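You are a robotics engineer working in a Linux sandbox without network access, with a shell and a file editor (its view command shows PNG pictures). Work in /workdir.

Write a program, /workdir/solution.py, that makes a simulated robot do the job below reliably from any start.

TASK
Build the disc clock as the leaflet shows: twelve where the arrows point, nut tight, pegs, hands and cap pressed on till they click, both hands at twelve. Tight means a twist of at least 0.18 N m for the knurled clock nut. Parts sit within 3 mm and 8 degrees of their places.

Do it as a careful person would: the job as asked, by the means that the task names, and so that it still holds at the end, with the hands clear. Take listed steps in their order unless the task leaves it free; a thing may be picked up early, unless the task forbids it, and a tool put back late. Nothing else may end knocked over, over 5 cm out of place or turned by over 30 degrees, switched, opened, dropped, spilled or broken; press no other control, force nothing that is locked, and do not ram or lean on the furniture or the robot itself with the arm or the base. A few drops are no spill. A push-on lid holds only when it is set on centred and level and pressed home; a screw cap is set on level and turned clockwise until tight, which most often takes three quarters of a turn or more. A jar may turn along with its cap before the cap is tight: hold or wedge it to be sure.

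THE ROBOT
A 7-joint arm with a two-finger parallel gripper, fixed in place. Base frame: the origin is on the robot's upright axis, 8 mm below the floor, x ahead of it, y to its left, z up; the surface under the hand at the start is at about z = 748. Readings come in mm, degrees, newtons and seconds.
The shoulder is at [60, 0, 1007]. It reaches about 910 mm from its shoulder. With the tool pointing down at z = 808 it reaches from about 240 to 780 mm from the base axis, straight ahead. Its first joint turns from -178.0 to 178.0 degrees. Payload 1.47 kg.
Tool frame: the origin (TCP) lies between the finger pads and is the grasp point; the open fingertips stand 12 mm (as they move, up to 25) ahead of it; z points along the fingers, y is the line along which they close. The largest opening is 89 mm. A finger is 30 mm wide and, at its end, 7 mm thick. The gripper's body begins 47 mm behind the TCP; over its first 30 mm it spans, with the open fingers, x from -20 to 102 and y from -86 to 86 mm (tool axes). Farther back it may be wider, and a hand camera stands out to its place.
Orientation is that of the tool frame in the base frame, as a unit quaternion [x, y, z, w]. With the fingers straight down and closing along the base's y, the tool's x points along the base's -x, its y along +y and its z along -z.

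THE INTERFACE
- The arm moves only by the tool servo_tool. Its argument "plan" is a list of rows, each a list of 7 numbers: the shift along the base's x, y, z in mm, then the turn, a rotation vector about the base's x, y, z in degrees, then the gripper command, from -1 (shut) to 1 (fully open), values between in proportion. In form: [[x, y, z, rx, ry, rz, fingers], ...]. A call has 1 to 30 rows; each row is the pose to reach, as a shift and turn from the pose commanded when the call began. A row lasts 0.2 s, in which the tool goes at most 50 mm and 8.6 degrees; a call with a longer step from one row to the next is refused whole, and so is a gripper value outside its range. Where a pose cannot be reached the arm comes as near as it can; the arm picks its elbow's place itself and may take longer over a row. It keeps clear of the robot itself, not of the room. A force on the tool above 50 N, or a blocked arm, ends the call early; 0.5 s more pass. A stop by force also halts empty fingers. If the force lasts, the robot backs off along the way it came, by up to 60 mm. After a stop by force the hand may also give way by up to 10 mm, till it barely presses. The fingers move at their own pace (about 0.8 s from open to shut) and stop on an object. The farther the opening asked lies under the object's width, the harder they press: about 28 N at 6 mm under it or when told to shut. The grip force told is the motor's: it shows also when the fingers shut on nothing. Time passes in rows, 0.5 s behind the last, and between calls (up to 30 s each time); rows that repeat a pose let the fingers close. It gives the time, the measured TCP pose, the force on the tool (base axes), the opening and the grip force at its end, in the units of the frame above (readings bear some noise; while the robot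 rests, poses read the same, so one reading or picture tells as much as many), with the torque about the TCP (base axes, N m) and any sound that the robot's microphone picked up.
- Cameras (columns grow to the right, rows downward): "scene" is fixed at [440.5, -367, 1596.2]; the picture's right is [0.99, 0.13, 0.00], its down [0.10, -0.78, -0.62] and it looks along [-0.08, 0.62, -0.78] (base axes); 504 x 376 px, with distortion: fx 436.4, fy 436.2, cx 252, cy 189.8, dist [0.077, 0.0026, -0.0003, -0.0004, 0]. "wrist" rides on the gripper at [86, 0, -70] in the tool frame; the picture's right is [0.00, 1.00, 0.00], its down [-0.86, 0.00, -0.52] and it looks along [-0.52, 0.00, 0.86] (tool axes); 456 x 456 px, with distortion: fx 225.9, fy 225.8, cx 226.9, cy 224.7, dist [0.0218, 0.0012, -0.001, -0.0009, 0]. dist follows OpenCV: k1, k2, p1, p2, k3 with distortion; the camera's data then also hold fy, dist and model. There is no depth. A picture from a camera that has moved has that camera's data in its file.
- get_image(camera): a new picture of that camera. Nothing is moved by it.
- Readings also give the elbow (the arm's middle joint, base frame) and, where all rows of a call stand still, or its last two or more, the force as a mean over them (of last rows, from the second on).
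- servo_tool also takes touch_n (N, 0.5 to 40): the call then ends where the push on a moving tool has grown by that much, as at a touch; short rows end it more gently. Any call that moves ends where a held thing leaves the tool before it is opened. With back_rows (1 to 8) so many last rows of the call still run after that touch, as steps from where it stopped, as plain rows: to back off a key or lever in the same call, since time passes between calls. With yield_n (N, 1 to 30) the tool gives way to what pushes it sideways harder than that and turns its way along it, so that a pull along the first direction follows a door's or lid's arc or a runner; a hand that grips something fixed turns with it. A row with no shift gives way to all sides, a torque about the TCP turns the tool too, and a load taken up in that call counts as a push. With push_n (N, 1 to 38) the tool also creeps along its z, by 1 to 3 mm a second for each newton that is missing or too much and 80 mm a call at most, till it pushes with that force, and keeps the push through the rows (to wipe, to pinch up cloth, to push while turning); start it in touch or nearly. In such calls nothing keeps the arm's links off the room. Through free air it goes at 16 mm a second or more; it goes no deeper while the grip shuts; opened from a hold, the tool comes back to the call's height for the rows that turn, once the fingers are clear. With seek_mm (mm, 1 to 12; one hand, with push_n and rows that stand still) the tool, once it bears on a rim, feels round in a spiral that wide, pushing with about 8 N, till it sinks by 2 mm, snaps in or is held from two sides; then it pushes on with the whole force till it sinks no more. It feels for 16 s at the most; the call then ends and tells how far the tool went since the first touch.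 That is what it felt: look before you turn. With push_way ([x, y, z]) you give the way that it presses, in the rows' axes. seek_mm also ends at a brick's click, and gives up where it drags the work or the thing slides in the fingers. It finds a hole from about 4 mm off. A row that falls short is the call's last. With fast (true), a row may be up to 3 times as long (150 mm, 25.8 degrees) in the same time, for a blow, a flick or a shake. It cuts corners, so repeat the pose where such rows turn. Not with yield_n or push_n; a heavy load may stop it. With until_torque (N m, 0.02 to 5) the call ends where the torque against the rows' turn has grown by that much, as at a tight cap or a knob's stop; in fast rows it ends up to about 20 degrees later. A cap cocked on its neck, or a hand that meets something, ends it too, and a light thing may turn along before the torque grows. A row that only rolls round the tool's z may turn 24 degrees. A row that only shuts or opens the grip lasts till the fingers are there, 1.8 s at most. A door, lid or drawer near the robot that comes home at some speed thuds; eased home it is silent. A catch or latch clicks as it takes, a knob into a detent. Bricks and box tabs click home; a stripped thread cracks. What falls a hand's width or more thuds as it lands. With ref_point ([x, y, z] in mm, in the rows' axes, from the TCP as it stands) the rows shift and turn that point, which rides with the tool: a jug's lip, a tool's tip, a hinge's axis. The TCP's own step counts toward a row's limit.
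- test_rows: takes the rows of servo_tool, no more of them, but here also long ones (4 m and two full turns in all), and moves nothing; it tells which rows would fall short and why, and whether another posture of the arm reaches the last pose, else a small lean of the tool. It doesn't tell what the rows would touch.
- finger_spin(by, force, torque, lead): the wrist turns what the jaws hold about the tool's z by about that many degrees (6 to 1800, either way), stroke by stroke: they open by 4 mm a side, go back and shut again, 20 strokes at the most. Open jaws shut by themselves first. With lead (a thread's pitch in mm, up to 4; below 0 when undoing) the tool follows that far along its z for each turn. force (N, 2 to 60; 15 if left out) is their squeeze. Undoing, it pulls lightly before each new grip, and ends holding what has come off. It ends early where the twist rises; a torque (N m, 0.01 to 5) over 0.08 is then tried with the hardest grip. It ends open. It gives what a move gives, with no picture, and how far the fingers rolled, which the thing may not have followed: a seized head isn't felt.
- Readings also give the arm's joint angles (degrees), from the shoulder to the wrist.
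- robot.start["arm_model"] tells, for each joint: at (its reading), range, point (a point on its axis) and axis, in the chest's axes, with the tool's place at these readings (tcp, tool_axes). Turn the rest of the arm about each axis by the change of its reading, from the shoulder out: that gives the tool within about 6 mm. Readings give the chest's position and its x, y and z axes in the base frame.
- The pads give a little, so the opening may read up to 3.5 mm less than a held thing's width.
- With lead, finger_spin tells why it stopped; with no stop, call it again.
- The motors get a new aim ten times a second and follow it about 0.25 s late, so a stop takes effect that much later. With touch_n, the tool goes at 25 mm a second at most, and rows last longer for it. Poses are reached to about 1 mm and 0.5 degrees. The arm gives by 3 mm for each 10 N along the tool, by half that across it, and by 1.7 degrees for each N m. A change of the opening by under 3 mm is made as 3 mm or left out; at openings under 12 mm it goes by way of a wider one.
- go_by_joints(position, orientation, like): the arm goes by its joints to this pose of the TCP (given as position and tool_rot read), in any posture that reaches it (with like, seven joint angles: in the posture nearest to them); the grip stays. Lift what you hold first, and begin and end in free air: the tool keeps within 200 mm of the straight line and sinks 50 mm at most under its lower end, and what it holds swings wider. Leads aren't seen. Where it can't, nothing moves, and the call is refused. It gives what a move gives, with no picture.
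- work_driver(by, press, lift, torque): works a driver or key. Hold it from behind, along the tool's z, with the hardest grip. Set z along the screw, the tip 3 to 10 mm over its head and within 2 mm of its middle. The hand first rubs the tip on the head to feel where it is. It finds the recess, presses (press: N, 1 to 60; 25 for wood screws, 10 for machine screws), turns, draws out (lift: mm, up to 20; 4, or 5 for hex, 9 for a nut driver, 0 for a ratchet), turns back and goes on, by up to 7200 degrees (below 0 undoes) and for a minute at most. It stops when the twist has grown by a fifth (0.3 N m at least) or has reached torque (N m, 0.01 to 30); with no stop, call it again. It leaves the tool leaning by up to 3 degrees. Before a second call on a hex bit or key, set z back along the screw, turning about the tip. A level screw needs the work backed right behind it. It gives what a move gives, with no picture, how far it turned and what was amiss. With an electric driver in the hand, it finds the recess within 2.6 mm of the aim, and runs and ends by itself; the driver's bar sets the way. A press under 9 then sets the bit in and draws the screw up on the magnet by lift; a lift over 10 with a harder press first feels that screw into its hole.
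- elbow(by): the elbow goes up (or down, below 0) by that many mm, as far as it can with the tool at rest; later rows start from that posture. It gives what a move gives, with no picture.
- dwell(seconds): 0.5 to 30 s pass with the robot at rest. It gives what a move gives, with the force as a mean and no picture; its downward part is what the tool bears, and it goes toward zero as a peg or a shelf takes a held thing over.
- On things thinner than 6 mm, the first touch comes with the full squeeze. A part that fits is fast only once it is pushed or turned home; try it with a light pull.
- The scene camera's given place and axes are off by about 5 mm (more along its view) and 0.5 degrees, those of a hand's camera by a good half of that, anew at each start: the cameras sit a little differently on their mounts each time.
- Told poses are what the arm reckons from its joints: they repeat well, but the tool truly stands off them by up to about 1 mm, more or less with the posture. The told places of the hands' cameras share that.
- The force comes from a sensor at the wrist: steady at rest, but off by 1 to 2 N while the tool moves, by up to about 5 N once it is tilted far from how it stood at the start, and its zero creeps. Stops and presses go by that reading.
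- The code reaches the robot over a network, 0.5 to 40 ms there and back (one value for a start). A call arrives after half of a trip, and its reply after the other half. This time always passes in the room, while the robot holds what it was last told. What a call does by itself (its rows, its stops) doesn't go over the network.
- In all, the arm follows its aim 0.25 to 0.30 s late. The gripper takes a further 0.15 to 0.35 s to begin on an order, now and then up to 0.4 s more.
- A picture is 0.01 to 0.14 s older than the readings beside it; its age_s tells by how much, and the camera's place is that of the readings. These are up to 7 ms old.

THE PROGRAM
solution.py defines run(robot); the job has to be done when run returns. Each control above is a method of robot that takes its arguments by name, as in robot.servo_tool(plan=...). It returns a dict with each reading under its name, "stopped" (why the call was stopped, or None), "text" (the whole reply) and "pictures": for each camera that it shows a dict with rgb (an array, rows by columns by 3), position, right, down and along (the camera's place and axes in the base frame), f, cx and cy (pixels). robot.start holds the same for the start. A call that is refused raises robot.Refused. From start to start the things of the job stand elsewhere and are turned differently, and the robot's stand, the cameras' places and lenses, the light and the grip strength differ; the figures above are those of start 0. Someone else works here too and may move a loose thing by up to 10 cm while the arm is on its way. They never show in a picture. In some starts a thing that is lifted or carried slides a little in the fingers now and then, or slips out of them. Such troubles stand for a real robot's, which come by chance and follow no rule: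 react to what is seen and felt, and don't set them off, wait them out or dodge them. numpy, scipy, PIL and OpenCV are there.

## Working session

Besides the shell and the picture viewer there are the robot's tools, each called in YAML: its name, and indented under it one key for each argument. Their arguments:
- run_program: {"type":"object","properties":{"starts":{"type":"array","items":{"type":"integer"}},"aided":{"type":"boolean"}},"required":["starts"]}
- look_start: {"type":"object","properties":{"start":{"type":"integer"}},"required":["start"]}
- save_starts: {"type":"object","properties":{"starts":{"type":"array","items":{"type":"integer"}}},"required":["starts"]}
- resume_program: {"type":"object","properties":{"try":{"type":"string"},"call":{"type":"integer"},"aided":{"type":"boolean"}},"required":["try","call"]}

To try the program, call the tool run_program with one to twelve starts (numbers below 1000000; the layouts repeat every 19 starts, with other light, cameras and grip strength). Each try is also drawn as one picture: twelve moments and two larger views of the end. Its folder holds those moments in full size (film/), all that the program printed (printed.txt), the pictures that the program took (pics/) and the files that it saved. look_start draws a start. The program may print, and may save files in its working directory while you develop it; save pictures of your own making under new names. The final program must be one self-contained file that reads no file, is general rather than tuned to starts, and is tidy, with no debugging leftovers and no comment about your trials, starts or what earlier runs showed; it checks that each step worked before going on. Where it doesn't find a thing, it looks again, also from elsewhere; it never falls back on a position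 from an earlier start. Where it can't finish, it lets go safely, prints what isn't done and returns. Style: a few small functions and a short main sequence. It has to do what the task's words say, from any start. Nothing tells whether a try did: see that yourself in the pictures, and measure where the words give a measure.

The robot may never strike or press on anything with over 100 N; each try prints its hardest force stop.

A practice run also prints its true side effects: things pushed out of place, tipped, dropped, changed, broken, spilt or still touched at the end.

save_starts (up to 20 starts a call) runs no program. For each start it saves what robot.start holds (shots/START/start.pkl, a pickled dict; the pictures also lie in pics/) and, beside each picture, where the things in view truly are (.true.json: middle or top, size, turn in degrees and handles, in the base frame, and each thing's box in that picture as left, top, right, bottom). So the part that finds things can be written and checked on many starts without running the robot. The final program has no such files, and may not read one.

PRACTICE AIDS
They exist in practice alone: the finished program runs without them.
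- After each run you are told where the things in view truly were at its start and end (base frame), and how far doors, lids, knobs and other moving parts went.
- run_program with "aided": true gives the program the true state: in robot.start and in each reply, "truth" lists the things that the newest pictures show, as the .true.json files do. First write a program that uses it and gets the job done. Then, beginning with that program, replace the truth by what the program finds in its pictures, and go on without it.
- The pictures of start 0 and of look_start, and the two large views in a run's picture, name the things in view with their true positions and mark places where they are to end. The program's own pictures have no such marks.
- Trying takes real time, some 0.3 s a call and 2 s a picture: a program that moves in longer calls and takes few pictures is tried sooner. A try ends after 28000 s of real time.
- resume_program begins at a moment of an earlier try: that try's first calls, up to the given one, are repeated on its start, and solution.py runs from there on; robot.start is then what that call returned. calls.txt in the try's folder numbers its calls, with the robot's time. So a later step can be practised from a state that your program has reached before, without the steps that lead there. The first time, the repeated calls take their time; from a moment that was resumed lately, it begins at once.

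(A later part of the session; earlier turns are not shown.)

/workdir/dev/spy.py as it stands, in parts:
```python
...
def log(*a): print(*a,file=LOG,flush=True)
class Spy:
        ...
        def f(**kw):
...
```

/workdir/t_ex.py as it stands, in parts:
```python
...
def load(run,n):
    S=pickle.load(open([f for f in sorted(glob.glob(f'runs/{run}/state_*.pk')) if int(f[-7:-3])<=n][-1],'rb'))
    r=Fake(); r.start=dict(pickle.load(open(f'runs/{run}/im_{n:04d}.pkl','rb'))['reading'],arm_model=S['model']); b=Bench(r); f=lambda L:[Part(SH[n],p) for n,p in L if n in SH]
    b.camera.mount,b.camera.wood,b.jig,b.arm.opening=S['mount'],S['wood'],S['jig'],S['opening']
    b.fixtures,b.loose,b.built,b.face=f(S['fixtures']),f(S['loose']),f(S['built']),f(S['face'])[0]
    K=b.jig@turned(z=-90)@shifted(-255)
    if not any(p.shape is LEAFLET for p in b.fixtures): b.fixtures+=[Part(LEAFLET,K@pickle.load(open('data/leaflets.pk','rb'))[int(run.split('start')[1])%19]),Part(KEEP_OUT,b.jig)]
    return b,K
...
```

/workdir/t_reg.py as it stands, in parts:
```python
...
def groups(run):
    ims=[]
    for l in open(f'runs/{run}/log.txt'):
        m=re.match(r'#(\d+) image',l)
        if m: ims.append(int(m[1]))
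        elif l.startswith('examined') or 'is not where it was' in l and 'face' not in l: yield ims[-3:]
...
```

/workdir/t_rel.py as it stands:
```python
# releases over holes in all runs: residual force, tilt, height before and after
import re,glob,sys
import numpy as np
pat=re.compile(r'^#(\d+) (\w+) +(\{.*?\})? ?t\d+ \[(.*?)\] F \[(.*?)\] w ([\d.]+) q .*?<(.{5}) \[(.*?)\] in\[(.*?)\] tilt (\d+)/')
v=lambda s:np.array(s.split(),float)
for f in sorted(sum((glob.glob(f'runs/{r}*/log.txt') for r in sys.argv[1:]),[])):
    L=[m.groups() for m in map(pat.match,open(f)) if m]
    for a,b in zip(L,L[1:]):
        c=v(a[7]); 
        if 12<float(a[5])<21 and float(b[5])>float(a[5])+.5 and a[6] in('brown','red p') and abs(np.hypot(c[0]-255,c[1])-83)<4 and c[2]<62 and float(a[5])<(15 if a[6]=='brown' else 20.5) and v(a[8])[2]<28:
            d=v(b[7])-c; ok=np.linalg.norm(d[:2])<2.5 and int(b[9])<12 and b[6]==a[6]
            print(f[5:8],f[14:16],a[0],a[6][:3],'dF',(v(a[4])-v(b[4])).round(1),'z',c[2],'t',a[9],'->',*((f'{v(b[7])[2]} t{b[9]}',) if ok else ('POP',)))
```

```bash
cd /workdir && ls runs | tr '\n' ' '; echo; python t_rel.py 02 03 > /tmp/rel.txt; wc -l /tmp/rel.txt; grep POP /tmp/rel.txt | sed 's/  */ /g'; cat dev/y6.py
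```

```text
002_start0 003_start0 004_start5 005_start0 006_start1 006_start2 006_start3 006_start4 006_start5 006_start6 006_start7 006_start8 006_start9 007_start10 007_start11 007_start12 007_start13 007_start14 007_start15 007_start16 007_start17 007_start18 007_start19 008_start1 009_start1 009_start3 010_start3 011_start3 012_start3 013_start3 014_start3 015_start3 016_start3 017_start3 018_start3 019_start3 020_start3 021_start3 022_start1 022_start5 023_start1 024_start1 025_start21 025_start22 025_start24 025_start25 025_start26 025_start27 025_start29 025_start30 025_start32 025_start33 025_start35 025_start37 026_start25 027_start33 028_start33 029_start38 029_start40 029_start41 029_start42 029_start44 029_start45 029_start46 029_start48 029_start49 029_start52 029_start54 029_start56 030_start38 030_start40 030_start44 030_start48 031_start48 032_start48 033_start48 034_start38 034_start40 034_start41 034_start44 035_start38 036_start10 036_start11 036_start13 036_start14 036_start16 036_start18 036_start3 036_start7 037_start38 038_start11 038_start14 038_start15 038_start18 039_start57 039_start63 039_start64 039_start65 039_start67 039_start71 039_start72 039_start74 
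392 /tmp/rel.txt
020 3/ 11 bro dF [ 1.2 -0.3 -3. ] z 56.0 t 1 -> POP
022 1/ 574 bro dF [-0.5 0.8 2.9] z 51.2 t 3 -> POP
022 1/ 628 bro dF [-0.1 0.9 1.6] z 51.2 t 1 -> POP
025 33 239 red dF [-0.1 1.1 1.5] z 54.0 t 13 -> POP
025 33 335 red dF [0.7 1.1 2.2] z 54.0 t 2 -> POP
025 33 406 red dF [-0.6 0.3 1.9] z 54.0 t 9 -> POP
025 33 447 red dF [0.2 0.1 0.6] z 55.0 t 179 -> POP
028 33 221 red dF [0.3 0.5 1.1] z 54.0 t 5 -> POP
028 33 226 red dF [-0.3 -0.2 1. ] z 55.0 t 42 -> POP
028 33 231 red dF [ 0.3 -0.7 1. ] z 55.0 t 43 -> POP
028 33 242 red dF [-0.4 -0.2 1.1] z 55.0 t 43 -> POP
030 38 354 red dF [ 0.1 -0.8 1.5] z 53.8 t 4 -> POP
030 38 598 bro dF [ 0.2 -0.3 0.1] z 55.8 t 6 -> POP
030 48 247 red dF [-0.1 0. 0.3] z 56.1 t 5 -> POP
033 48 420 bro dF [0.1 0. 0.1] z 58.1 t 0 -> POP
033 48 528 bro dF [ 0. 0.2 -0.1] z 58.1 t 1 -> POP
033 48 773 bro dF [-0.1 0.1 -0.1] z 59.1 t 1 -> POP
033 48 1016 bro dF [-0.1 0.1 -0.2] z 58.1 t 0 -> POP
033 48 1107 bro dF [0. 0. 0.] z 58.1 t 2 -> POP
034 38 236 red dF [-0.1 0.4 0.1] z 55.9 t 2 -> POP
034 41 830 bro dF [0.1 0. 0.2] z 56.4 t 3 -> POP
036 14 651 bro dF [-0.1 2.2 1.4] z 54.3 t 1 -> POP
036 14 900 bro dF [0.1 0. 0.1] z 54.3 t 0 -> POP
036 16 254 red dF [ 2.5 -0.5 1. ] z 55.6 t 0 -> POP
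036 16 684 bro dF [ 0.2 -2.4 0.5] z 55.6 t 0 -> POP
036 16 770 bro dF [-0.1 0. 0.4] z 56.6 t 0 -> POP
036 3/ 435 bro dF [-0.6 -1.3 0.2] z 55.9 t 1 -> POP
036 7/ 722 bro dF [-2.3 1. 0.5] z 55.4 t 0 -> POP
036 7/ 787 bro dF [-0.2 -0.1 0.1] z 56.4 t 0 -> POP
038 11 385 red dF [-0.1 -0.1 1. ] z 55.4 t 5 -> POP
038 11 751 bro dF [ 0. 0. -0.1] z 56.4 t 0 -> POP
038 11 919 bro dF [-2.2 0.9 2. ] z 54.4 t 0 -> POP
038 11 1023 bro dF [ 0. -0.4 2.1] z 54.4 t 2 -> POP
038 14 446 red dF [ 0. -0.5 1.6] z 54.0 t 2 -> POP
038 14 501 red dF [0.7 0. 1.6] z 54.0 t 0 -> POP
038 15 247 red dF [-0.2 0.1 1.8] z 53.7 t 1 -> POP
038 18 1043 bro dF [ 0.7 -0.7 2.3] z 54.9 t 1 -> POP
039 74 704 bro dF [-0.2 -0.3 0.1] z 56.2 t 1 -> POP
_insert=insert; _lg=let_go; RNG=np.random.default_rng(); VAR=['A']; OUT=[None]
def _peg(b):
    tip=apply(b.arm.pose,[0,0,22]); return min((t for t in R.last['truth'] if 'peg' in t['name']),key=lambda t:norm(t['centre']-tip))
def let_go(b):
    if sys._getframe(1).f_code.co_name!='insert' or 'peg' not in b.held.shape.name: return _lg(b)
    t0=_peg(b); f0=np.array(b.arm.reading['wrist_force']); p0=b.arm.pose; foot=(p0@b.held.pose)[2,3]-b.face.pose[2,3]-9
    p=_lg(b); t1=_peg(b); d=np.array(t1['centre'])-t0['centre']; f=p0[:3,:3].T@(f0-b.arm.reading['wrist_force'])
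    ok=norm(d[:2])<2.5 and t1['tilt']<12 and abs(d[2])<5; OUT[0]=(ok,d[2],t1['tilt'])
    log('REL',VAR[0],p.shape.name[:3],f"F {f[0]:.1f} {f[1]:.1f} {-f[2]:.1f} foot {foot:.1f} dz {d[2]:.0f} t {t0['tilt']} {t1['tilt']}",'ok' if ok else 'POP',R.n)
    return p
def insert(b,step,seat):
    held=b.held; VAR[0]='A'; part=_insert(b,step,seat); a=b.arm
    if not step.hour: return part
    for v in RNG.permutation(list('BCD')):
        ok,dz,tilt=OUT[0]
        if not ok or a.clicked or tilt>3: break
        if dz>0.5: a.move(shifted(z=dz)@a.pose,rest=1)
        a.grip(0); b.loose.remove(part); b.held=held; VAR[0]=v
        b.expect_free(a.move(shifted(z=RNG.integers(5,8))@a.pose,step=3,rest=3))
        n,s=dict(B=(1.5,1),C=(6,1.5),D=(2,.5))[v]
        a.move(shifted(z=-14)@a.pose,step=s,touch_n=n); b.expect_free(None)
        part=let_go(b)
    return part
```

```bash
cd /workdir && for f in runs/0[2-3]*/log.txt; do grep -B2 'left the tool' $f | grep '^#' | sed 's/{[^}]*}//; s/ q \[[^]]*\]//; s/ in\[[^]]*\]//; s/stopped: the held thing//; s/stops so far: . . //; s/F \[[^]]*\]//' | sed "s/^/${f:5:11} /" | cut -c1-150; done | awk '{k=$1; print}' | grep -B1 'left the' | grep -v '^--'; echo; cat runs/0[2-3]*/log.txt | grep -c '^picked'
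python - <<'E'
import re,numpy as np
B={}
for l in open('/tmp/rel.txt'):
    m=re.search(r'dF \[(.*?)\] z ([\d.]+) t (\d+) -> (.*)',l); f=np.array(m[1].split(),float)
    if np.hypot(*f[:2])<1.1 and int(m[3])<=3 and float(m[2])<57.5: B.setdefault(round(f[2],1),[]).append('POP' in m[4])
print({k:(sum(v),len(v)) for k,v in sorted(B.items())})
E
```

```text
025_start33 #168 servo  t419 [640.3  25.   53.5]  w 19.6 <red p [630.7  15.2  34. ] tilt 180/10> 
025_start33 #169 go_by  t420 [648.8 -35.5  47.5]  w 0.0 <brown [696.1 -39.2   7. ] tilt 90/2>  left the tool; the commanded pose is now the measured o
036_start10 #91 servo  t143 [441.4 113.8  88.7]  w 48.3 <centr [441.3 113.3  67.5] tilt 0/0> 
036_start10 #92 go_by  t145 [392.2  98.7 106.3]  w 22.5   left the tool; the commanded pose is now the measured one
039_start63 #770 servo  t1504 [525.3 -75.   63.4]  w 13.9 <brown [525.4 -75.8  40.8] tilt 0/0> 
039_start63 #771 go_by  t1505 [333.8 -12.6 112.3]  w 0.0 <red p [338.6  -1.4  48.8] tilt 0/1>  left the tool; the commanded pose is now the measured o
039_start65 #733 servo  t1420 [524.8 -75.   62.3]  w 13.5 <brown [524.3 -74.8  39.6] tilt 0/0> stops so far: 1
039_start65 #734 go_by  t1422 [299.3 -17.8 120.5]  w 0.0 <brown [327.7 -42.5  48.6] tilt 0/1>  left the tool; the commanded pose is now the measured o
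039_start71 #86 servo  t130 [433.3 115.4  62.9]  w 48.7 <centr [433.9 116.7  22.9] tilt 6/0> 
039_start71 #87 go_by  t130 [433.4 115.8  63.1]  w 20.0 <centr [433.9 116.7  16.9] tilt 0/0>  left the tool; the commanded pose is now the measured on
039_start71 #154 servo  t236 [434.4  54.9  39.3]  w 26.1 <d clo [433.8  54.2  17.9] tilt 0/0> 
039_start71 #155 servo  t237 [434.1  54.3  64.1]  w 0.0 <d clo [433.9  52.8  17.9] tilt 0/0> stopped in row 2: the held thing left the tool; the comma
039_start71 #1439 servo  t2660 [663.3 -78.5  50.3]  w 6.7 <blue  [663.8 -72.8  30.9] tilt 90/0> 
039_start71 #1440 go_by  t2662 [379.1  96.5  80.5]  w 0.0   left the tool; the commanded pose is now the measured one
039_start74 #85 servo  t125 [437.4 109.7  62.6]  w 48.8 <centr [437.8 109.8  18.2] tilt 0/0> 
039_start74 #86 go_by  t126 [437.2 110.   62.9]  w 5.1 <centr [437.8 109.8  17.2] tilt 0/0>  left the tool; the commanded pose is now the measured one

715
{np.float64(-2.9): (0, 1), np.float64(-1.5): (0, 1), np.float64(-1.3): (0, 1), np.float64(-1.0): (0, 1), np.float64(-0.8): (0, 2), np.float64(-0.4): (0, 5), np.float64(-0.3): (0, 5), np.float64(-0.2): (0, 7), np.float64(-0.1): (1, 10), np.float64(0.0): (0, 11), np.float64(0.1): (4, 20), np.float64(0.2): (1, 24), np.float64(0.3): (0, 24), np.float64(0.4): (1, 27), np.float64(0.5): (0, 23), np.float64(0.6): (0, 25), np.float64(0.7): (0, 25), np.float64(0.8): (0, 22), np.float64(0.9): (0, 20), np.float64(1.0): (0, 15), np.float64(1.1): (0, 11), np.float64(1.2): (0, 6), np.float64(1.3): (0, 7), np.float64(1.4): (0, 8), np.float64(1.5): (0, 7), np.float64(1.6): (3, 9), np.float64(1.7): (0, 5), np.float64(1.8): (1, 3), np.float64(1.9): (0, 3), np.float64(2.1): (1, 3), np.float64(2.3): (1, 2), np.float64(2.4): (0, 3), np.float64(2.5): (0, 1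), np.float64(2.8): (0, 1), np.float64(2.9): (1, 1), np.float64(3.0): (0, 1)}sed: -e expression #1, char 17: unknown option to 's'
sed: -e expression #1, char 17: unknown option to 's'
sed: -e expression #1, char 17: unknown option to 's'
sed: -e expression #1, char 17: unknown option to 's'
sed: -e expression #1, char 17: unknown option to 's'
sed: -e expression #1, char 17: unknown option to 's'
sed: -e expression #1, char 17: unknown option to 's'
sed: -e expression #1, char 17: unknown option to 's'
```

```bash
cd /workdir && ./D 039_start74 80 86 250 | sed 's/ q \[[^]]*\]//'; echo; ./D 039_start71 81 87 250| sed 's/ q \[[^]]*\]//'; echo; ./D 039_start71 150 155 250| sed 's/ q \[[^]]*\]//'; echo; ./D 036_start10 86 92 250 | sed 's/ q \[[^]]*\]//'; grep -n '^77[01]\b' runs/039_start63/calls.txt | cut -c1-400;  grep -n '^73[34]\b' runs/039_start65/calls.txt | cut -c1-400
```

```text
#80 image
examined centre disc [437.5 109.8 17.3] t0 y-71 m0.79 <true[ 0.3 0. -0.1] t0> im 80
#81 {3} t117 [417.8 116.1 69.2] F [-0.1 0.2 -0.1] w 61.6 <centr [437.8 109.8 17.2] in[-21. -0.4 52. ] tilt 0/0> 
#82 go_by {like: [-27.9, 30.2, 0.0, 104.4, 0.0, 45.4, 2.1]} t119 [437.3 109.6 70.3] F [-0. 0.2 -0. ] w 61.6 <centr [437.8 109.8 17.2] in[ 0.3 0.4 53.1] tilt 0/0> 
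#83 {10, touch_n: 5} t122 [436.9 109.7 37.5] F [-0.2 0.2 -0.1] w 61.6 <centr [437.8 109.8 17.2] in[ 0.5 0.8 20.3] tilt 0/0> 
#84 {3} t124 [436.8 109.7 37.6] F [-0.3 0.2 0.1] w 49.9 <centr [436.8 109.7 17.2] in[ 0. -0. 20.4] tilt 0/0> 
picked sc0.95 o12 lean0 w49.9 at [ 0.4 0. 20.3] <true[-0.2 -0.3 -0.1] t0>
#85 {2} t125 [437.4 109.7 62.6] F [-0.5 -0.1 -0.4] w 48.8 <centr [437.8 109.8 18.2] in[ 0.4 0.3 44.4] tilt 0/0> 
#86 go_by {like: [-11.6, -3.1, 0.0, 140.5, -0.0, 42.7, -2.1]} t126 [437.2 110. 62.9] F [-0. -0. -0.3] w 5.1 <centr [437.8 109.8 17.2] in[ 0. 0.7 45.7] tilt 0/0> stopped: the held thing left the tool

#81 image
examined centre disc [433.3 116.2 17.1] t0 y-48 m0.72 <true[-0.1 -0.2 -0.2] t0> im 81
#82 {3} t122 [412.8 120.2 68.9] F [-0.2 0.2 -0.1] w 61.5 <centr [433.2 116. 16.9] in[-20.8 -0.2 52. ] tilt 0/0> 
#83 go_by {like: [18.8, 32.8, 0.0, 100.4, 0.0, 46.8, 3.8]} t124 [433.6 115.9 69.8] F [-0.5 0.3 -0.3] w 61.5 <centr [433.2 116. 16.9] in[-0.1 -0.3 52.9] tilt 0/0> 
#84 {10, touch_n: 5} t127 [433.7 115.6 38. ] F [-0.5 0. 0.1] w 61.5 <centr [433.2 116. 16.9] in[ 0.2 -0.6 21.1] tilt 0/0> 
#85 {3} t129 [433.7 115.7 38.2] F [-0.6 0.1 0. ] w 49.9 <centr [433.2 116. 16.9] in[ 0. -0.5 21.3] tilt 0/0> 
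picked sc0.95 o12 lean0 w49.9 at [ 0.3 0. 21.1] <true[-0.6 -0. -0.2] t0>
#86 {2} t130 [433.3 115.4 62.9] F [-0.7 0.1 -0.2] w 48.7 <centr [433.9 116.7 22.9] in[ 1.5 -0. 40. ] tilt 6/0> 
#87 go_by {like: [35.8, 1.4, 0.0, 135.6, 0.0, 43.0, 2.3]} t130 [433.4 115.8 63.1] F [-0.5 0.2 -0.1] w 20.0 <centr [433.9 116.7 16.9] in[ 1. -0. 46.2] tilt 0/0> stopped: the held thing left the tool

#150 image
examined nut [435.1 53.9 17.5] t0 y-161 m0.83 <true[ 0.8 -0.2 0.4] t0> im 150
#151 {3} t229 [414.9 58.2 70. ] F [-0.2 0.4 -0.2] w 37.7 <d clo [435.9 53.7 17.9] in[-21.5 0.6 52.1] tilt 0/0> 
#152 go_by {like: [16.1, 23.5, 0.0, 115.4, 0.0, 41.1, 1.1]} t232 [435.5 53.2 71. ] F [-0.2 0.3 -0.2] w 37.7 <d clo [435.9 53.7 17.9] in[ 0.7 0.1 53.1] tilt 0/0> 
#153 {9, touch_n: 5} t234 [433.8 54. 39.2] F [-0.2 0.4 0. ] w 37.7 <d clo [435.9 53.7 17.9] in[ 0.7 2. 21.3] tilt 0/0> 
#154 {3} t236 [434.4 54.9 39.3] F [0.3 0.5 0.6] w 26.1 <d clo [433.8 54.2 17.9] in[-0.8 -0.4 21.4] tilt 0/0> 
picked sc1.06 o12 lean0 w26.1 at [-0.6 0. 21.8] <true[-0.5 -0.1 0.4] t0>
#155 {2} t237 [434.1 54.3 64.1] F [-0.1 0.2 -0.1] w 0.0 <d clo [433.9 52.8 17.9] in[-1.5 0.3 46.2] tilt 0/0> stopped in row 2: the held thing left the tool

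#86 go_by {like: [-23.4, 30.2, 0.0, 101.8, 0.0, 48.0, 141.6]} t136 [441.5 113.3 68.6] F [-0.3 -0.8 -0.2] w 88.8 <centr [441.4 114.3 17.5] in[-1. -0.2 51.1] tilt 0/0> 
#87 image
 fit pick centre disc [-0.7 -0.3 -0. ] m0.77
#88 {3} t138 [441.7 114.1 68.9] F [-0.1 -0.5 0.3] w 61.5 <centr [441.4 114.3 17.5] in[-0.2 0.2 51.4] tilt 0/0> 
#89 {9, touch_n: 5} t140 [441.7 114.4 38.3] F [-0.2 -0.3 0.3] w 61.5 <centr [441.4 114.3 17.5] in[ 0.1 0.3 20.8] tilt 0/0> 
#90 {3} t142 [441.6 114.4 38.3] F [-0.1 -0.3 0.3] w 48.3 <centr [441.4 114.3 17.5] in[ 0.1 0.2 20.8] tilt 0/0> 
picked sc0.88 o12 lean0 w48.3 at [ 0.2 0. 21.1] <true[-0.2 0.1 0.3] t0>
#91 {3} t143 [441.4 113.8 88.7] F [-0. -0.4 0.2] w 48.3 <centr [441.3 113.3 67.5] in[ 0.5 0.2 21.2] tilt 0/0> 
#92 go_by {like: [-7.3, -4.9, 0.0, 139.8, -0.2, 45.1, -1.1]} t145 [392.2 98.7 106.3] F [-0.5 0.9 1.1] w 22.5 stopped: the held thing left the tool
770:770 1510.5 s get_image
771:771 1512.7 s go_by_joints
733:733 1426.2 s go_by_joints
734:734 1426.2 s get_image
```

```bash
cd /workdir && grep -v '^#' runs/039_start72/log.txt | sed -n '/hour hand., 0/,$p' | head -14 | cut -c1-200;  ./P 039_start72 689 700; ./P 039_start72 709 720;  grep -v '^#' runs/039_start71/log.txt | sed -n '/hour hand., 0/,$p' | head -10 | cut -c1-200; grep -v '^#' runs/039_start71/log.txt | tail -22 | cut -c1-200
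```

```text
=== mount [('hour hand', 0)] call 680 cpu 41 real 1617
 fit inspect_spindle nut [0.3 0.4 0. ]  m0.56
 best_fit hour hand [254.7  -0.6  63.9] t0 y91 m0.00
on spindle None
examined hour hand [534.2  77.3  14.7] t54 y87 m0.88 <true[-0.5  0.4  0.2] t54> im 694
picked sc1.63 o12 lean0 w4.0 at [-31.8   0.2  18.5] <true[ 1.1  0.3 -0.8] t89>
let go hour hand [ 654.9 -109.4   13.7] t14 y85 m1.00 <true[ 8.5  0.8 -6.9] t90>
examined hour hand [ 664.2 -108.6    7.9] t90 y88 m0.84 <true[ 0.1 -0.   0.3] t90> im 711
picked sc1.92 o12 lean0 w6.8 at [-13.2  -0.   17.8] <true[ 0.8 -0.   0.3] t90>
let go hour hand [114.5 111.8  12.6] t50 y114 m1.00 <true[ 1.3  0.5 -4.8] t46>
examined hour hand [121.5 114.9   8.4] t90 y117 m0.93 <true[-0.8  0.7  0. ] t90> im 728
picked sc1.87 o12 lean0 w7.2 at [14.   0.  17.3] <true[-0.2  1.5  0. ] t90>
!!! TROUBLE the arm refused a move: it found no way there; nothing moved call 736
let go hour hand [ 655.6 -110.9   12.9] t50 y83 m1.00 <true[ 5.   0.5 -5. ] t76>
#689 go_by  [516.6 99.4 68.5] F [-0.4 0.8 1] w 88.8 <[534.7 97.1 13.4] t54/0> 
#690 image
#691 go_by  [547.8 106.6 69.6] F [-0.1 1 0.9] w 88.8 <[534.7 97.1 13.4] t54/0> 
#692 image
#693 go_by  [548.4 74 69.5] F [0.1 1 0.8] w 88.8 <[534.7 97.1 13.4] t54/0> 
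#694 image
examined hour hand [534.2 77.3 14.7] t54 y87 m0.88 <[-0.5 0.4 0.2] t54> im 694
#695 {3} [549 73.9 69.8] F [0 0.7 0.7] w 27.2 <[534.7 97.1 13.4] t54/0> 
#696 go_by  [535.4 110.4 64.9] F [0 0.7 0.7] w 27.2 <[534.7 97.1 13.4] t54/0> 
#697 {10, t5} [535 109.2 33] F [0.1 0.7 0.9] w 27.2 <[534.7 97.1 13.4] t54/0> 
#698 {3} [535 109.2 33.1] F [0.2 0.7 1.2] w 4.0 <[535.7 97 12.4] t89/0> 
picked sc1.63 o12 lean0 w4.0 at [-31.8 0.2 18.5] <[1.1 0.3 -0.8] t89>
#699 {2} [535 109.2 58.1] F [-0.4 0.6 0.5] w 4.0 <[535.7 97 37.4] t89/0> 
#700 go_by  [644.4 -78.3 69.9] F [0.2 0.8 0.5] w 4.0 <[658 -90.9 54.4] t50/40> 
#709 image
#710 go_by  [641.8 -81.9 64.4] F [-0.1 0.5 0.7] w 88.8 <[665.1 -89.2 6.4] t90/0> 
#711 image
examined hour hand [664.2 -108.6 7.9] t90 y88 m0.84 <[0.1 -0 0.3] t90> im 711
#712 {3} [641.9 -81.8 64.7] F [-0.2 0.8 0.9] w 18.8 <[665.1 -89.2 6.4] t90/0> 
#713 go_by  [664.9 -95.9 57.8] F [-0.3 0.7 0.9] w 18.8 <[665.1 -89.2 6.4] t90/0> 
#714 {10, t5} [664.1 -95.4 25.7] F [-0.1 0.8 0.9] w 18.8 <[665.1 -89.2 6.4] t90/0> 
#715 {3} [664 -95.4 25.7] F [-0.1 0.7 1.1] w 6.8 <[665.1 -89.2 6.4] t90/0> 
picked sc1.92 o12 lean0 w6.8 at [-13.2 -0 17.8] <[0.8 -0 0.3] t90>
#716 {5} [664.4 -95.1 105] F [-0.2 0.6 0.5] w 6.8 <[665.1 -89.2 85.4] t90/0> 
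#717 go_by  [97.7 117.3 211.1] F [-0.2 0.7 0.6] w 6.8 <[105.7 129.2 196.4] t50/40> 
#718 {11} [99.2 117.5 40.7] F [0 0.5 0.6] w 6.8 <[107.7 129.1 25.4] t50/40> 
#719 {15, t3} [98.2 118.2 26.2] F [0.1 0.8 0.6] w 6.8 <[106.8 130.1 11.4] t50/40> 
#720 {3} [98.1 118.2 26.6] F [0.2 1.4 2.3] w 14.5 <[107.8 130.1 6.4] t46/40> 
=== mount [('hour hand', 0)] call 855 cpu 69 real 2009
 fit inspect_spindle nut [-0.3 -0.3  0. ]  m0.60
 best_fit hour hand [255.3   0.   63.8] t0 y89 m0.00
on spindle None
examined hour hand [536.4  58.4  13.7] t38 y87 m0.85 <true[ 0.8 -0.   0.4] t38> im 869
picked sc0.63 o12 lean0 w4.1 at [-50.2   0.2  18.2] <true[ 0.7 -2.1  5.4] t88>
let go hour hand [654.6 -41.6   6.9] t38 y37 m1.00 <true[-0.  -1.3  0.2] t90>
examined hour hand [654.4 -43.6   7.9] t90 y38 m0.92 <true[ 0.4  0.4 -0. ] t90> im 887
picked sc1.95 o12 lean0 w7.2 at [-12.9  -0.   18. ] <true[0.3 0.5 1. ] t89>
let go hour hand [ 656.4 -108.4   12.9] t50 y75 m1.00 <true[ 3.8 -0.1 -4.4] t75>
let go hour hand [ 655.2 -110.7   12.6] t50 y74 m1.00 <true[ 1.5 -0.2 -4.2] t47>
examined hour hand [ 661.8 -112.5    7.9] t90 y76 m0.93 <true[ 0.5 -0.2 -0.1] t90> im 1400
picked sc1.93 o12 lean0 w6.7 at [-12.9  -0.   17.7] <true[ 0.4 -0.1 -0.1] t90>
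let go hour hand [654.9  -8.2  12.1] t50 y102 m1.00 <true[ 4.   0.8 -3.8] t70>
examined hour hand [662.2  -6.6   7.9] t90 y105 m0.89 <true[-0.4  0.3 -0.1] t90> im 1417
picked sc1.92 o12 lean0 w7.2 at [-12.9  -0.   17.9] <true[ 0.   0.4 -0.1] t90>
let go hour hand [654.8 -91.   12.9] t50 y81 m1.00 <true[ 1.6 -0.  -4.6] t46>
examined hour hand [662.  -91.8   7.6] t90 y84 m0.92 <true[-0.4 -0.3  0.2] t90> im 1434
picked sc1.93 o12 lean0 w6.7 at [-13.2  -0.   17.9] <true[-0.3 -0.3  0.2] t90>
!!! TROUBLE the hour hand slipped out call 1440
scan 3 
 fit inspect_spindle nut [ 0.  -0.2  0.1]  m0.58
 best_fit hour hand [254.8  -0.   63.8] t0 y89 m0.00
on spindle None
examined hour hand [450.3   4.8   8.7] t90 y7 m0.71 <true[ 0.4 -0.  -0.7] t90> im 1490
!!! TROUBLE the hour hand cannot be taken where it lies call 1490
 fit inspect_spindle nut [ 0.1 -0.1  0.3]  m0.61
 best_fit hour hand [254.8  -0.2  63.8] t0 y89 m0.00
on spindle None
examined hour hand [450.3   4.5   8.6] t90 y7 m0.73 <true[ 0.5  0.1 -0.6] t90> im 1502
!!! TROUBLE the hour hand cannot be taken where it lies call 1502
END call 1504 cpu 109 real 3056
```

```bash
cd /workdir && cat > t_slide.py <<'E'
# changes of the part's place in the hand during carries
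import re,glob,sys
import numpy as np
pat=re.compile(r'^#(\d+) (\w+) +(\{.*?\})? ?t\d+ \[(.*?)\] F \[(.*?)\] w ([\d.]+) q .*?<(.{5}) \[(.*?)\] in\[(.*?)\] tilt (\d+)/(\d+)')
v=lambda s:np.array(s.split(),float)
for f in sorted(sum((glob.glob(f'runs/{r}*/log.txt') for r in sys.argv[1:]),[])):
    last=None; held=None; n=0; out=[]
    for l in open(f):
        m=pat.match(l)
        if l.startswith('picked'): held=last; n+=1
        if l.startswith('let go') or 'TROUBLE the' in l and 'slipped' in l: held=None
        if 'left the tool' in l: out.append(f'SLIP pick {n}')
        if m:
            g=m.groups(); last=g
            if held and 'touch' in (g[2] or ''): held=None
            if held and g[6]==held[6] and float(g[5])>2:
                d=v(g[8])-v(held[8])
                if np.linalg.norm(d)>2: out.append(f'[pick {n} #{g[0]} {g[1]} {g[6]} {d.round(1)} t{held[9]}>{g[9]}/{g[10]}]'); held=g
    if n: print(f[5:16],n,*out)
E
python t_slide.py 02 03
```

```text
022_start1/ 23 [pick 8 #312 go_by brown [-0.7  0.1 -3.1] t90>1/90] [pick 19 #599 go_by brown [-3.7  0.3 -0.2] t90>0/90] SLIP pick 23
023_start1/ 2 SLIP pick 1 [pick 2 #748 servo blue  [57.1 18.9 -3.7] t0>0/0] [pick 2 #750 servo blue  [ -0.4   0.  -15.6] t0>0/0]
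024_start1/ 3 [pick 1 #703 servo blue  [ 1.2  0.4 24.8] t0>0/0] [pick 3 #764 servo blue  [ 37.3 -21.8 -19.9] t0>0/0]
025_start21 2
025_start22 3
025_start24 2 [pick 1 #96 go_by centr [ 1.5 -1.2 -0.6] t0>0/0]
025_start25 1
025_start26 2
025_start27 1
025_start29 14
025_start30 2
025_start32 2
025_start33 9 SLIP pick 3
025_start35 3
030_start38 14
030_start40 2
030_start44 13
030_start48 10
033_start48 28 [pick 22 #1060 go_by brown [-0.2  0.2  2.1] t90>85/5]
034_start38 8
034_start40 9
034_start41 34 [pick 25 #872 go_by brown [-1.8  0.7 -0.8] t90>95/46] [pick 29 #1006 go_by blue  [ 40.2 -19.   -3.5] t0>0/0] [pick 29 #1008 servo blue  [  0.2   0.2 -13.4] t0>0/0] [pick 33 #1115 servo red p [-29.7   0.3 -16.2] t1>1/91] [pick 34 #1132 servo red p [ 0.   0.  25.6] t0>0/0]
034_start44 25
036_start10 1 SLIP pick 1
036_start11 2
036_start13 24 [pick 1 #98 servo centr [-0.5  2.   0.4] t0>0/0] [pick 8 #379 go_by brown [ 1.  -1.8  1.2] t90>0/90] [pick 23 #867 go_by blue  [ 45.  -17.9  -2.4] t0>0/0] [pick 23 #869 servo blue  [ -0.8  -0.6 -14.9] t0>0/0] [pick 24 #914 go_by blue  [ 32.2 -20.2  -2.4] t0>0/0] [pick 24 #916 servo blue  [ -0.6  -0.2 -14.2] t0>0/0]
036_start14 27
036_start16 31 [pick 15 #542 servo brown [ 1.   0.5 -2.1] t90>0/90] [pick 29 #985 go_by blue  [34.8 16.9 -0.8] t0>0/6] [pick 29 #987 servo blue  [  2.3  -0.3 -15.1] t0>0/6] [pick 30 #1016 servo blue  [-0.2  0.  24.2] t0>0/0] [pick 30 #1017 go_by blue  [-0.9  1.2  6.7] t0>0/0] [pick 30 #1019 servo blue  [  0.4   0.1 -15.5] t0>0/0] [pick 31 #1063 go_by blue  [ 39.  -23.6  -2.8] t0>0/0] [pick 31 #1065 servo blue  [ -1.9  -1.1 -14.5] t0>0/0]
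036_start18 9 [pick 8 #337 go_by red p [ 1.2 -0.6  1.7] t90>0/90]
036_start3/ 32 [pick 29 #1001 go_by blue  [ 25.3 -18.9  -0.8] t0>0/6] [pick 29 #1003 servo blue  [  1.   -0.4 -14. ] t0>0/6] [pick 32 #1091 servo red p [ 0.2 -0.2 25.7] t0>0/0]
036_start7/ 28 [pick 3 #216 go_by red p [-0.7  1.9  0.4] t144>91/50] [pick 9 #422 servo brown [ 0.7  0.  -2.4] t90>90/0] [pick 26 #869 servo brown [ 0.2 -0.2  2.6] t0>0/0] SLIP pick 28
038_start11 39 [pick 34 #1197 servo blue  [ 0.6  0.4 25. ] t0>0/0] [pick 38 #1305 go_by blue  [ 37.8 -20.8  -3.5] t0>0/0] [pick 38 #1307 servo blue  [ -0.5   2.2 -14.1] t0>0/0] [pick 39 #1341 go_by blue  [40.4 14.3 -3.2] t0>0/0] [pick 39 #1343 servo blue  [ -0.4   0.2 -14.5] t0>0/0]
038_start14 14
038_start15 7
038_start18 34 [pick 13 #523 go_by brown [-1.4  1.8 -0.2] t90>90/1] [pick 16 #626 go_by brown [ 0.5 -2.7  1.4] t90>1/90] [pick 18 #695 go_by brown [ 1.2 -2.1  1.2] t90>1/90] [pick 33 #1191 go_by blue  [ 44.2 -19.1  -3.1] t0>0/0] [pick 33 #1193 servo blue  [  1.5   0.8 -14.6] t0>0/0] [pick 34 #1236 go_by blue  [ 45.1 -17.8  -1.8] t0>0/0] [pick 34 #1238 servo blue  [ -0.3  -0.1 -14. ] t0>0/0]
039_start57 25 [pick 24 #828 go_by blue  [ 43.7 -23.2  -2.4] t0>0/0] [pick 24 #830 servo blue  [  1.7   1.9 -14. ] t0>0/0] [pick 25 #872 go_by blue  [ 43.9 -20.   -3.4] t0>0/0] [pick 25 #874 servo blue  [ -0.4  -0.6 -14.2] t0>0/0]
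039_start63 24 SLIP pick 24
039_start64 26 [pick 7 #289 go_by red p [-0.8  0.5  1.8] t0>0/0] [pick 25 #849 go_by blue  [ 45.2 -18.5  -2.6] t0>0/0] [pick 25 #851 servo blue  [  1.6   1.1 -15.1] t0>0/0] [pick 26 #902 go_by blue  [ 43.9 -18.8  -3.8] t0>0/0] [pick 26 #904 servo blue  [  0.7   3.  -13.2] t0>0/0]
039_start65 22 SLIP pick 22
039_start67 24 [pick 23 #823 go_by blue  [ 39.  -19.4  -2.7] t0>0/0] [pick 23 #825 servo blue  [ -0.4  -0.3 -14.2] t0>0/0] [pick 24 #894 go_by blue  [46.9 14.3 -3.5] t0>0/0] [pick 24 #896 servo blue  [ -1.2  -1.9 -13.1] t0>0/0]
039_start71 56 [pick 1 #86 servo centr [ 1.5  0.5 18.7] t0>6/0] SLIP pick 1 [pick 1 #87 go_by centr [-0.5  0.   6.2] t6>0/0] SLIP pick 3 [pick 6 #260 go_by red p [-1.5  0.7 -1.4] t90>1/90] SLIP pick 56
039_start72 59 [pick 58 #1549 go_by blue  [49.2 17.7 -3.6] t0>0/0] [pick 58 #1551 servo blue  [  0.    0.1 -14.5] t0>0/0] [pick 59 #1595 go_by blue  [ 28.1 -24.1  -4.2] t0>0/0] [pick 59 #1597 servo blue  [ -1.7  -1.8 -14. ] t0>0/0]
039_start74 19 [pick 1 #85 servo centr [ 0.4  0.3 24. ] t0>0/0] SLIP pick 1
```

```bash
cd /workdir && ./D 039_start74 1100 1113 250 | cut -c1-220; ./D 039_start74 1050 1056 250 | cut -c1-160; for s in 64 67; do grep -v '^#' runs/039_start$s/log.txt | sed -n '/cap., 0/,$p' | head -12 | cut -c1-160; python - <<E
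import pickle,glob,numpy as np
np.set_printoptions(precision=1,suppress=True)
S=pickle.load(open(sorted(glob.glob('runs/039_start$s/state_*.pk'))[-1],'rb'))
for n,p in S['loose']: q=(np.linalg.inv(S['jig'])@p)[:3,3]; print(n,255-q[1],q[0],q[2])
E
done
```

```text
#1100 image
#1101 go_by {like: [8.9, -15.5, 0.0, 147.6, -0.0, 47.8, 0.0]} t1771 [119.5 -45.6 152.4] F [1. 0. 0.4] w 88.9 q [-2 -1 1] 
#1102 image
#1103 go_by {like: [6.4, 8.2, 0.0, 121.4, 0.0, 50.4, -0.0]} t1772 [118.9 84.4 151.8] F [1.4 0.1 0.4] w 88.9 q [-3 0 0] 
#1104 image
#1105 go_by {like: [39.6, -28.3, 0.0, 158.0, -0.0, 50.3, 0.0]} t1774 [ -12.8 -170.6 151.7] F [0.8 0.1 0.5] w 88.9 q [-1 0 0] 
#1106 image
#1107 go_by {like: [28.3, -8.3, 0.0, 136.2, -0.0, 52.1, 0.0]} t1775 [-16.4 -42.2 177.4] F [0.5 0.3 0.7] w 88.9 q [-1 0 0] 
#1108 image
#1109 go_by {like: [21.6, 14.8, 0.0, 112.6, 0.0, 52.7, -0.0]} t1777 [-20.3 84.8 152.9] F [0.9 0.2 0.3] w 88.9 q [0 0 0] 
#1110 image
scan 5 brown peg [ 612.4 -525.7 6.9] t90 y113 m0.62; cap [487.5 65.7 9.8] t0 y-161 m0.77; hour hand [537.2 65.1 13.7] t41 y92 m0.84; minute hand [572.2 58.6 17.3] t0 y90 m0.84; centre disc [ 651.4 -540.9 17. ] t46 y-170 
#1111 go_by {like: [-88.6, 13.8, -21.4, 132.9, 8.8, 34.6, 90.9]} t1788 [334.6 -7.2 68.5] F [-4.6 1.9 3.5] w 88.9 q [-6 0 39] <red p [338.6 -4.8 48.2] in[ 8. -3.5 18.9] tilt 1/14> stops so far: 1, the hardest at 67 N | st
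!!! TROUBLE the force on the tool passed its limit at 67 N (the readings are from after the stop)
#1112 {3} t1790 [334.7 -7.4 68.6] F [-4.7 1.1 3.9] w 88.9 q [-6 0 39] <red p [338.6 -4.8 48.2] in[ 8. -3.8 18.9] tilt 1/14> stops so far: 1, the hardest at 67 N
#1113 {9} t1792 [336.5 -5.3 147.7] F [1. 0.6 0.5] w 88.9 q [-6 -1 40] stops so far: 1, the hardest at 67 N
#1050 go_by {like: [39.6, -28.3, 0.0, 158.0, -0.0, 50.3, 0.0]} t1715 [ -12.9 -169.3 152.4] F [0.9 0.2 0.8] w 88.9 q [0 0 0] 
#1051 image
#1052 go_by {like: [28.3, -8.3, 0.0, 136.2, -0.0, 52.1, 0.0]} t1717 [-17.7 -44.2 176.9] F [1. 0.3 0.6] w 88.9 q [0 0 0] 
#1053 image
#1054 go_by {like: [21.6, 14.8, 0.0, 112.6, 0.0, 52.7, -0.0]} t1718 [-20.1 84.9 152. ] F [ 0.6 -0.1 0.7] w 88.9 q [0 0 0] 
#1055 image
scan 4 
!!! TROUBLE no brown peg is to be seen call 1055
#1056 go_by {like: [-15.7, -35.3, 0.0, 162.6, -0.0, 52.7, 0.0]} t1729 [ 247.8 -135.1 152.8] F [0.9 0.1 1. ] w 88.9 q [0 0 0] 
=== mount [('cap', 0)] call 855 cpu 60 real 2083
 fit inspect_spindle nut [-1.  0. -0.]  m0.52
 best_fit cap [255.   -0.3  85.3] t0 y89 m0.08
on spindle None
!!! TROUBLE the cap is not where it was call 869
scan 1 
 fit inspect_spindle nut [ 0.1 -0.1  0.1]  m0.47
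 best_fit cap [254.8  -0.1  85.4] t0 y90 m0.08
on spindle None
examined cap [427.4  80.5  10.2] t0 y43 m0.85 <-> im 896
picked sc0.84 o8 lean0 w12.8 at [-0.2  0.  21.9] <->
 fit insert cap [-0.  -0.4  0. ]  m0.84
cap 492.9965155014806 98.70031479544639 5.700294393302784
=== mount [('cap', 0)] call 847 cpu 51 real 2097
 fit inspect_spindle nut [ 0.1  0.2 -0.2]  m0.58
 best_fit cap [254.9  -0.7  85.5] t0 y88 m0.07
on spindle None
!!! TROUBLE the cap is not where it was call 860
scan 1 
 fit inspect_spindle nut [-0.1 -0.1 -0.3]  m0.57
 best_fit cap [254.8  -0.5  85.4] t0 y88 m0.06
on spindle None
examined cap [489.7 112.3  10.1] t0 y88 m0.85 <-> im 886
picked sc1.00 o12 lean0 w12.8 at [-0.3 -0.  21.8] <->
 fit insert cap [-0.1 -0.2 -0. ]  m0.87
cap 471.3560462053181 65.28570000287817 6.081705046742059
```

```bash
cd /workdir
python - <<'E'
import re,glob,numpy as np
X=[]
for f in sorted(glob.glob('runs/03[4-9]*/log.txt')):
    q=None;t=0
    for l in open(f):
        m=re.match(r"#(\d+) (\w+) +(\{.*?\})? ?t(\d+) ",l)
        if not m: continue
        if m[2]=='go_by':
            n=np.array(eval(m[3])['like'])
            if q is not None: X.append((abs(n-q).max(),int(m[4])-t,f[5:16],m[1],(n-q).round(),prev))
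            q=n
        t=int(m[4]); prev=m[2]
a=np.array([x[:2] for x in X]); p=np.polyfit(*a.T,1); print(p,len(a))
r=a[:,1]-np.polyval(p,a[:,0])
for i in np.argsort(-r)[:12]: print(r[i].round(1),X[i][1:])
E
sed -n '1100,1112p' runs/039_start74/calls.txt; cat t_fuzz.py
```

```text
[0.01671873 1.33654862] 7297
20.0 (23, '036_start11', '478', array([-34., -16.,   0.,  23.,   0.,  -7., -97.]), 'go_by')
20.0 (23, '036_start11', '344', array([-34., -16.,   0.,  23.,   0.,  -7., -97.]), 'go_by')
20.0 (23, '036_start11', '545', array([-34., -16.,   0.,  23.,   0.,  -7., -97.]), 'go_by')
19.7 (22, '038_start14', '799', array([-31., -53.,   0.,  58.,   0.,  -6.,   0.]), 'go_by')
19.7 (22, '038_start14', '547', array([-31., -53.,   0.,  58.,   0.,  -6.,   0.]), 'go_by')
19.5 (22, '034_start38', '699', array([-25., -56.,   0.,  67.,   0., -11.,   0.]), 'go_by')
19.5 (22, '034_start38', '785', array([-25., -56.,   0.,  67.,   0., -11.,   0.]), 'go_by')
19.2 (22, '038_start14', '763', array([-85.,  -8.,   0.,  12.,   0.,  -4.,   0.]), 'go_by')
19.2 (22, '038_start14', '595', array([-85.,  -8.,   0.,  12.,   0.,  -4.,   0.]), 'go_by')
19.0 (22, '036_start11', '411', array([-34., -16.,   0.,  23.,   0.,  -7., -97.]), 'go_by')
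19.0 (22, '036_start11', '277', array([-34., -16.,   0.,  23.,   0.,  -7., -97.]), 'go_by')
19.0 (22, '036_start11', '209', array([-34., -16.,   0.,  23.,   0.,  -7., -97.]), 'go_by')
exec(open('t_common.py').read())
class Fake: pass
def pick(bench,part,grasp):
    global G; G=grasp; bench.loose.remove(part); bench.held=Part(part.shape,inv(grasp.tool)@part.pose); TR.append(f'sc{grasp.score:.2f}')
def set_down(bench,place):
    sh=bench.held.shape; bench.held=None; t=tilt_of(place)
    if sh.length or sh in (DISC,NUT):
        if t<80: place=placed(turned(z=bearing(place[:,0])),place[:3,3])
    elif 60<t<130: h=np.cross(place[:3,2],UP); place=spun(place,*h/norm(h)*(t-90))
    p=Part(sh,place); p.pose=shifted(z=bench.relief().under(p.middle)-p.lowest[2])@p.pose; bench.loose.append(p); TR.append(f'->{apply(K,p.middle).round().astype(int)}t{tilt_of(p.pose):.0f}'); return p
Bench.examine=lambda b,p:p
def setup(s):
    global K
    r=Fake(); r.start=pickle.load(open(f'shots/{s}/start.pkl','rb')); b=Bench(r); K=inv(kitframe(s))
    cam,face,fx,rel=world(s); b.camera=cam; b.jig=fx[0].pose; b.fixtures=fx+[Part(RAILS,face@shifted(z=-25))]; b.face=Part(FACE,face)
    b.take_stock(views(cam,s,'zone'),fx[2].pose[:3,3],330); b.face=Part(FACE,b.jig@shifted(z=30.7)); return b
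def case(b,L,s,n):
    global TR
    rng=np.random.default_rng([s,n]); k=rng.integers(17); b.loose=list(L); b.built=[]; TR=[]
    for step in STEPS[:k+1]:
        seat=seat_of(b,step); part=choose(b,step.shape,seat,0); b.loose.remove(part)
        if step is not STEPS[k]: b.built.append(Part(step.shape,seat))
    rel=b.relief(); sh=step.shape
    while 1:
        u=rng.random(); c=part.middle*u+seat[:3,3]*(1-u)+rng.normal(0,25,3) if n%2 else part.middle+rng.uniform(-70,70,3)
        att=turned(z=rng.uniform(0,360))@(turned(x=rng.choice([0,0,180])) if sh.length else turned() if sh in (DISC,NUT) else turned(y=rng.choice([90,90,90,180,0 if sh is CAP else 90])))
        p=Part(sh,placed(att,c)); pts=apply(p.pose,sh.points); h=rel.under(pts); kk=apply(K,p.middle)
        if np.ptp(h)==0 and h[0]<rel.table+50 and kk[1]>-190: break
    p.pose=shifted(z=h[0]-p.lowest[2])@p.pose; b.loose.append(p)
    return p,seat,f'{s}/{n} step{k} {sh.name} {apply(K,p.middle).round().astype(int)} t{tilt_of(p.pose):.0f} y{bearing((K@p.pose)[:,0 if sh.length else 2]):.0f}'
if sys.argv[0]=='t_fuzz.py':
  for s in map(int,sys.argv[1:]):
    b=setup(s); L=list(b.loose)
    for n in range(16):
        p,seat,o=case(b,L,s,n); t0=time.time()
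        try: fetch(b,p,seat); print('ok',o,*TR,f'{time.time()-t0:.0f}s',flush=True)
        except Trouble as e: print('FAIL',o,*TR,e,f'{time.time()-t0:.0f}s',flush=True)
```

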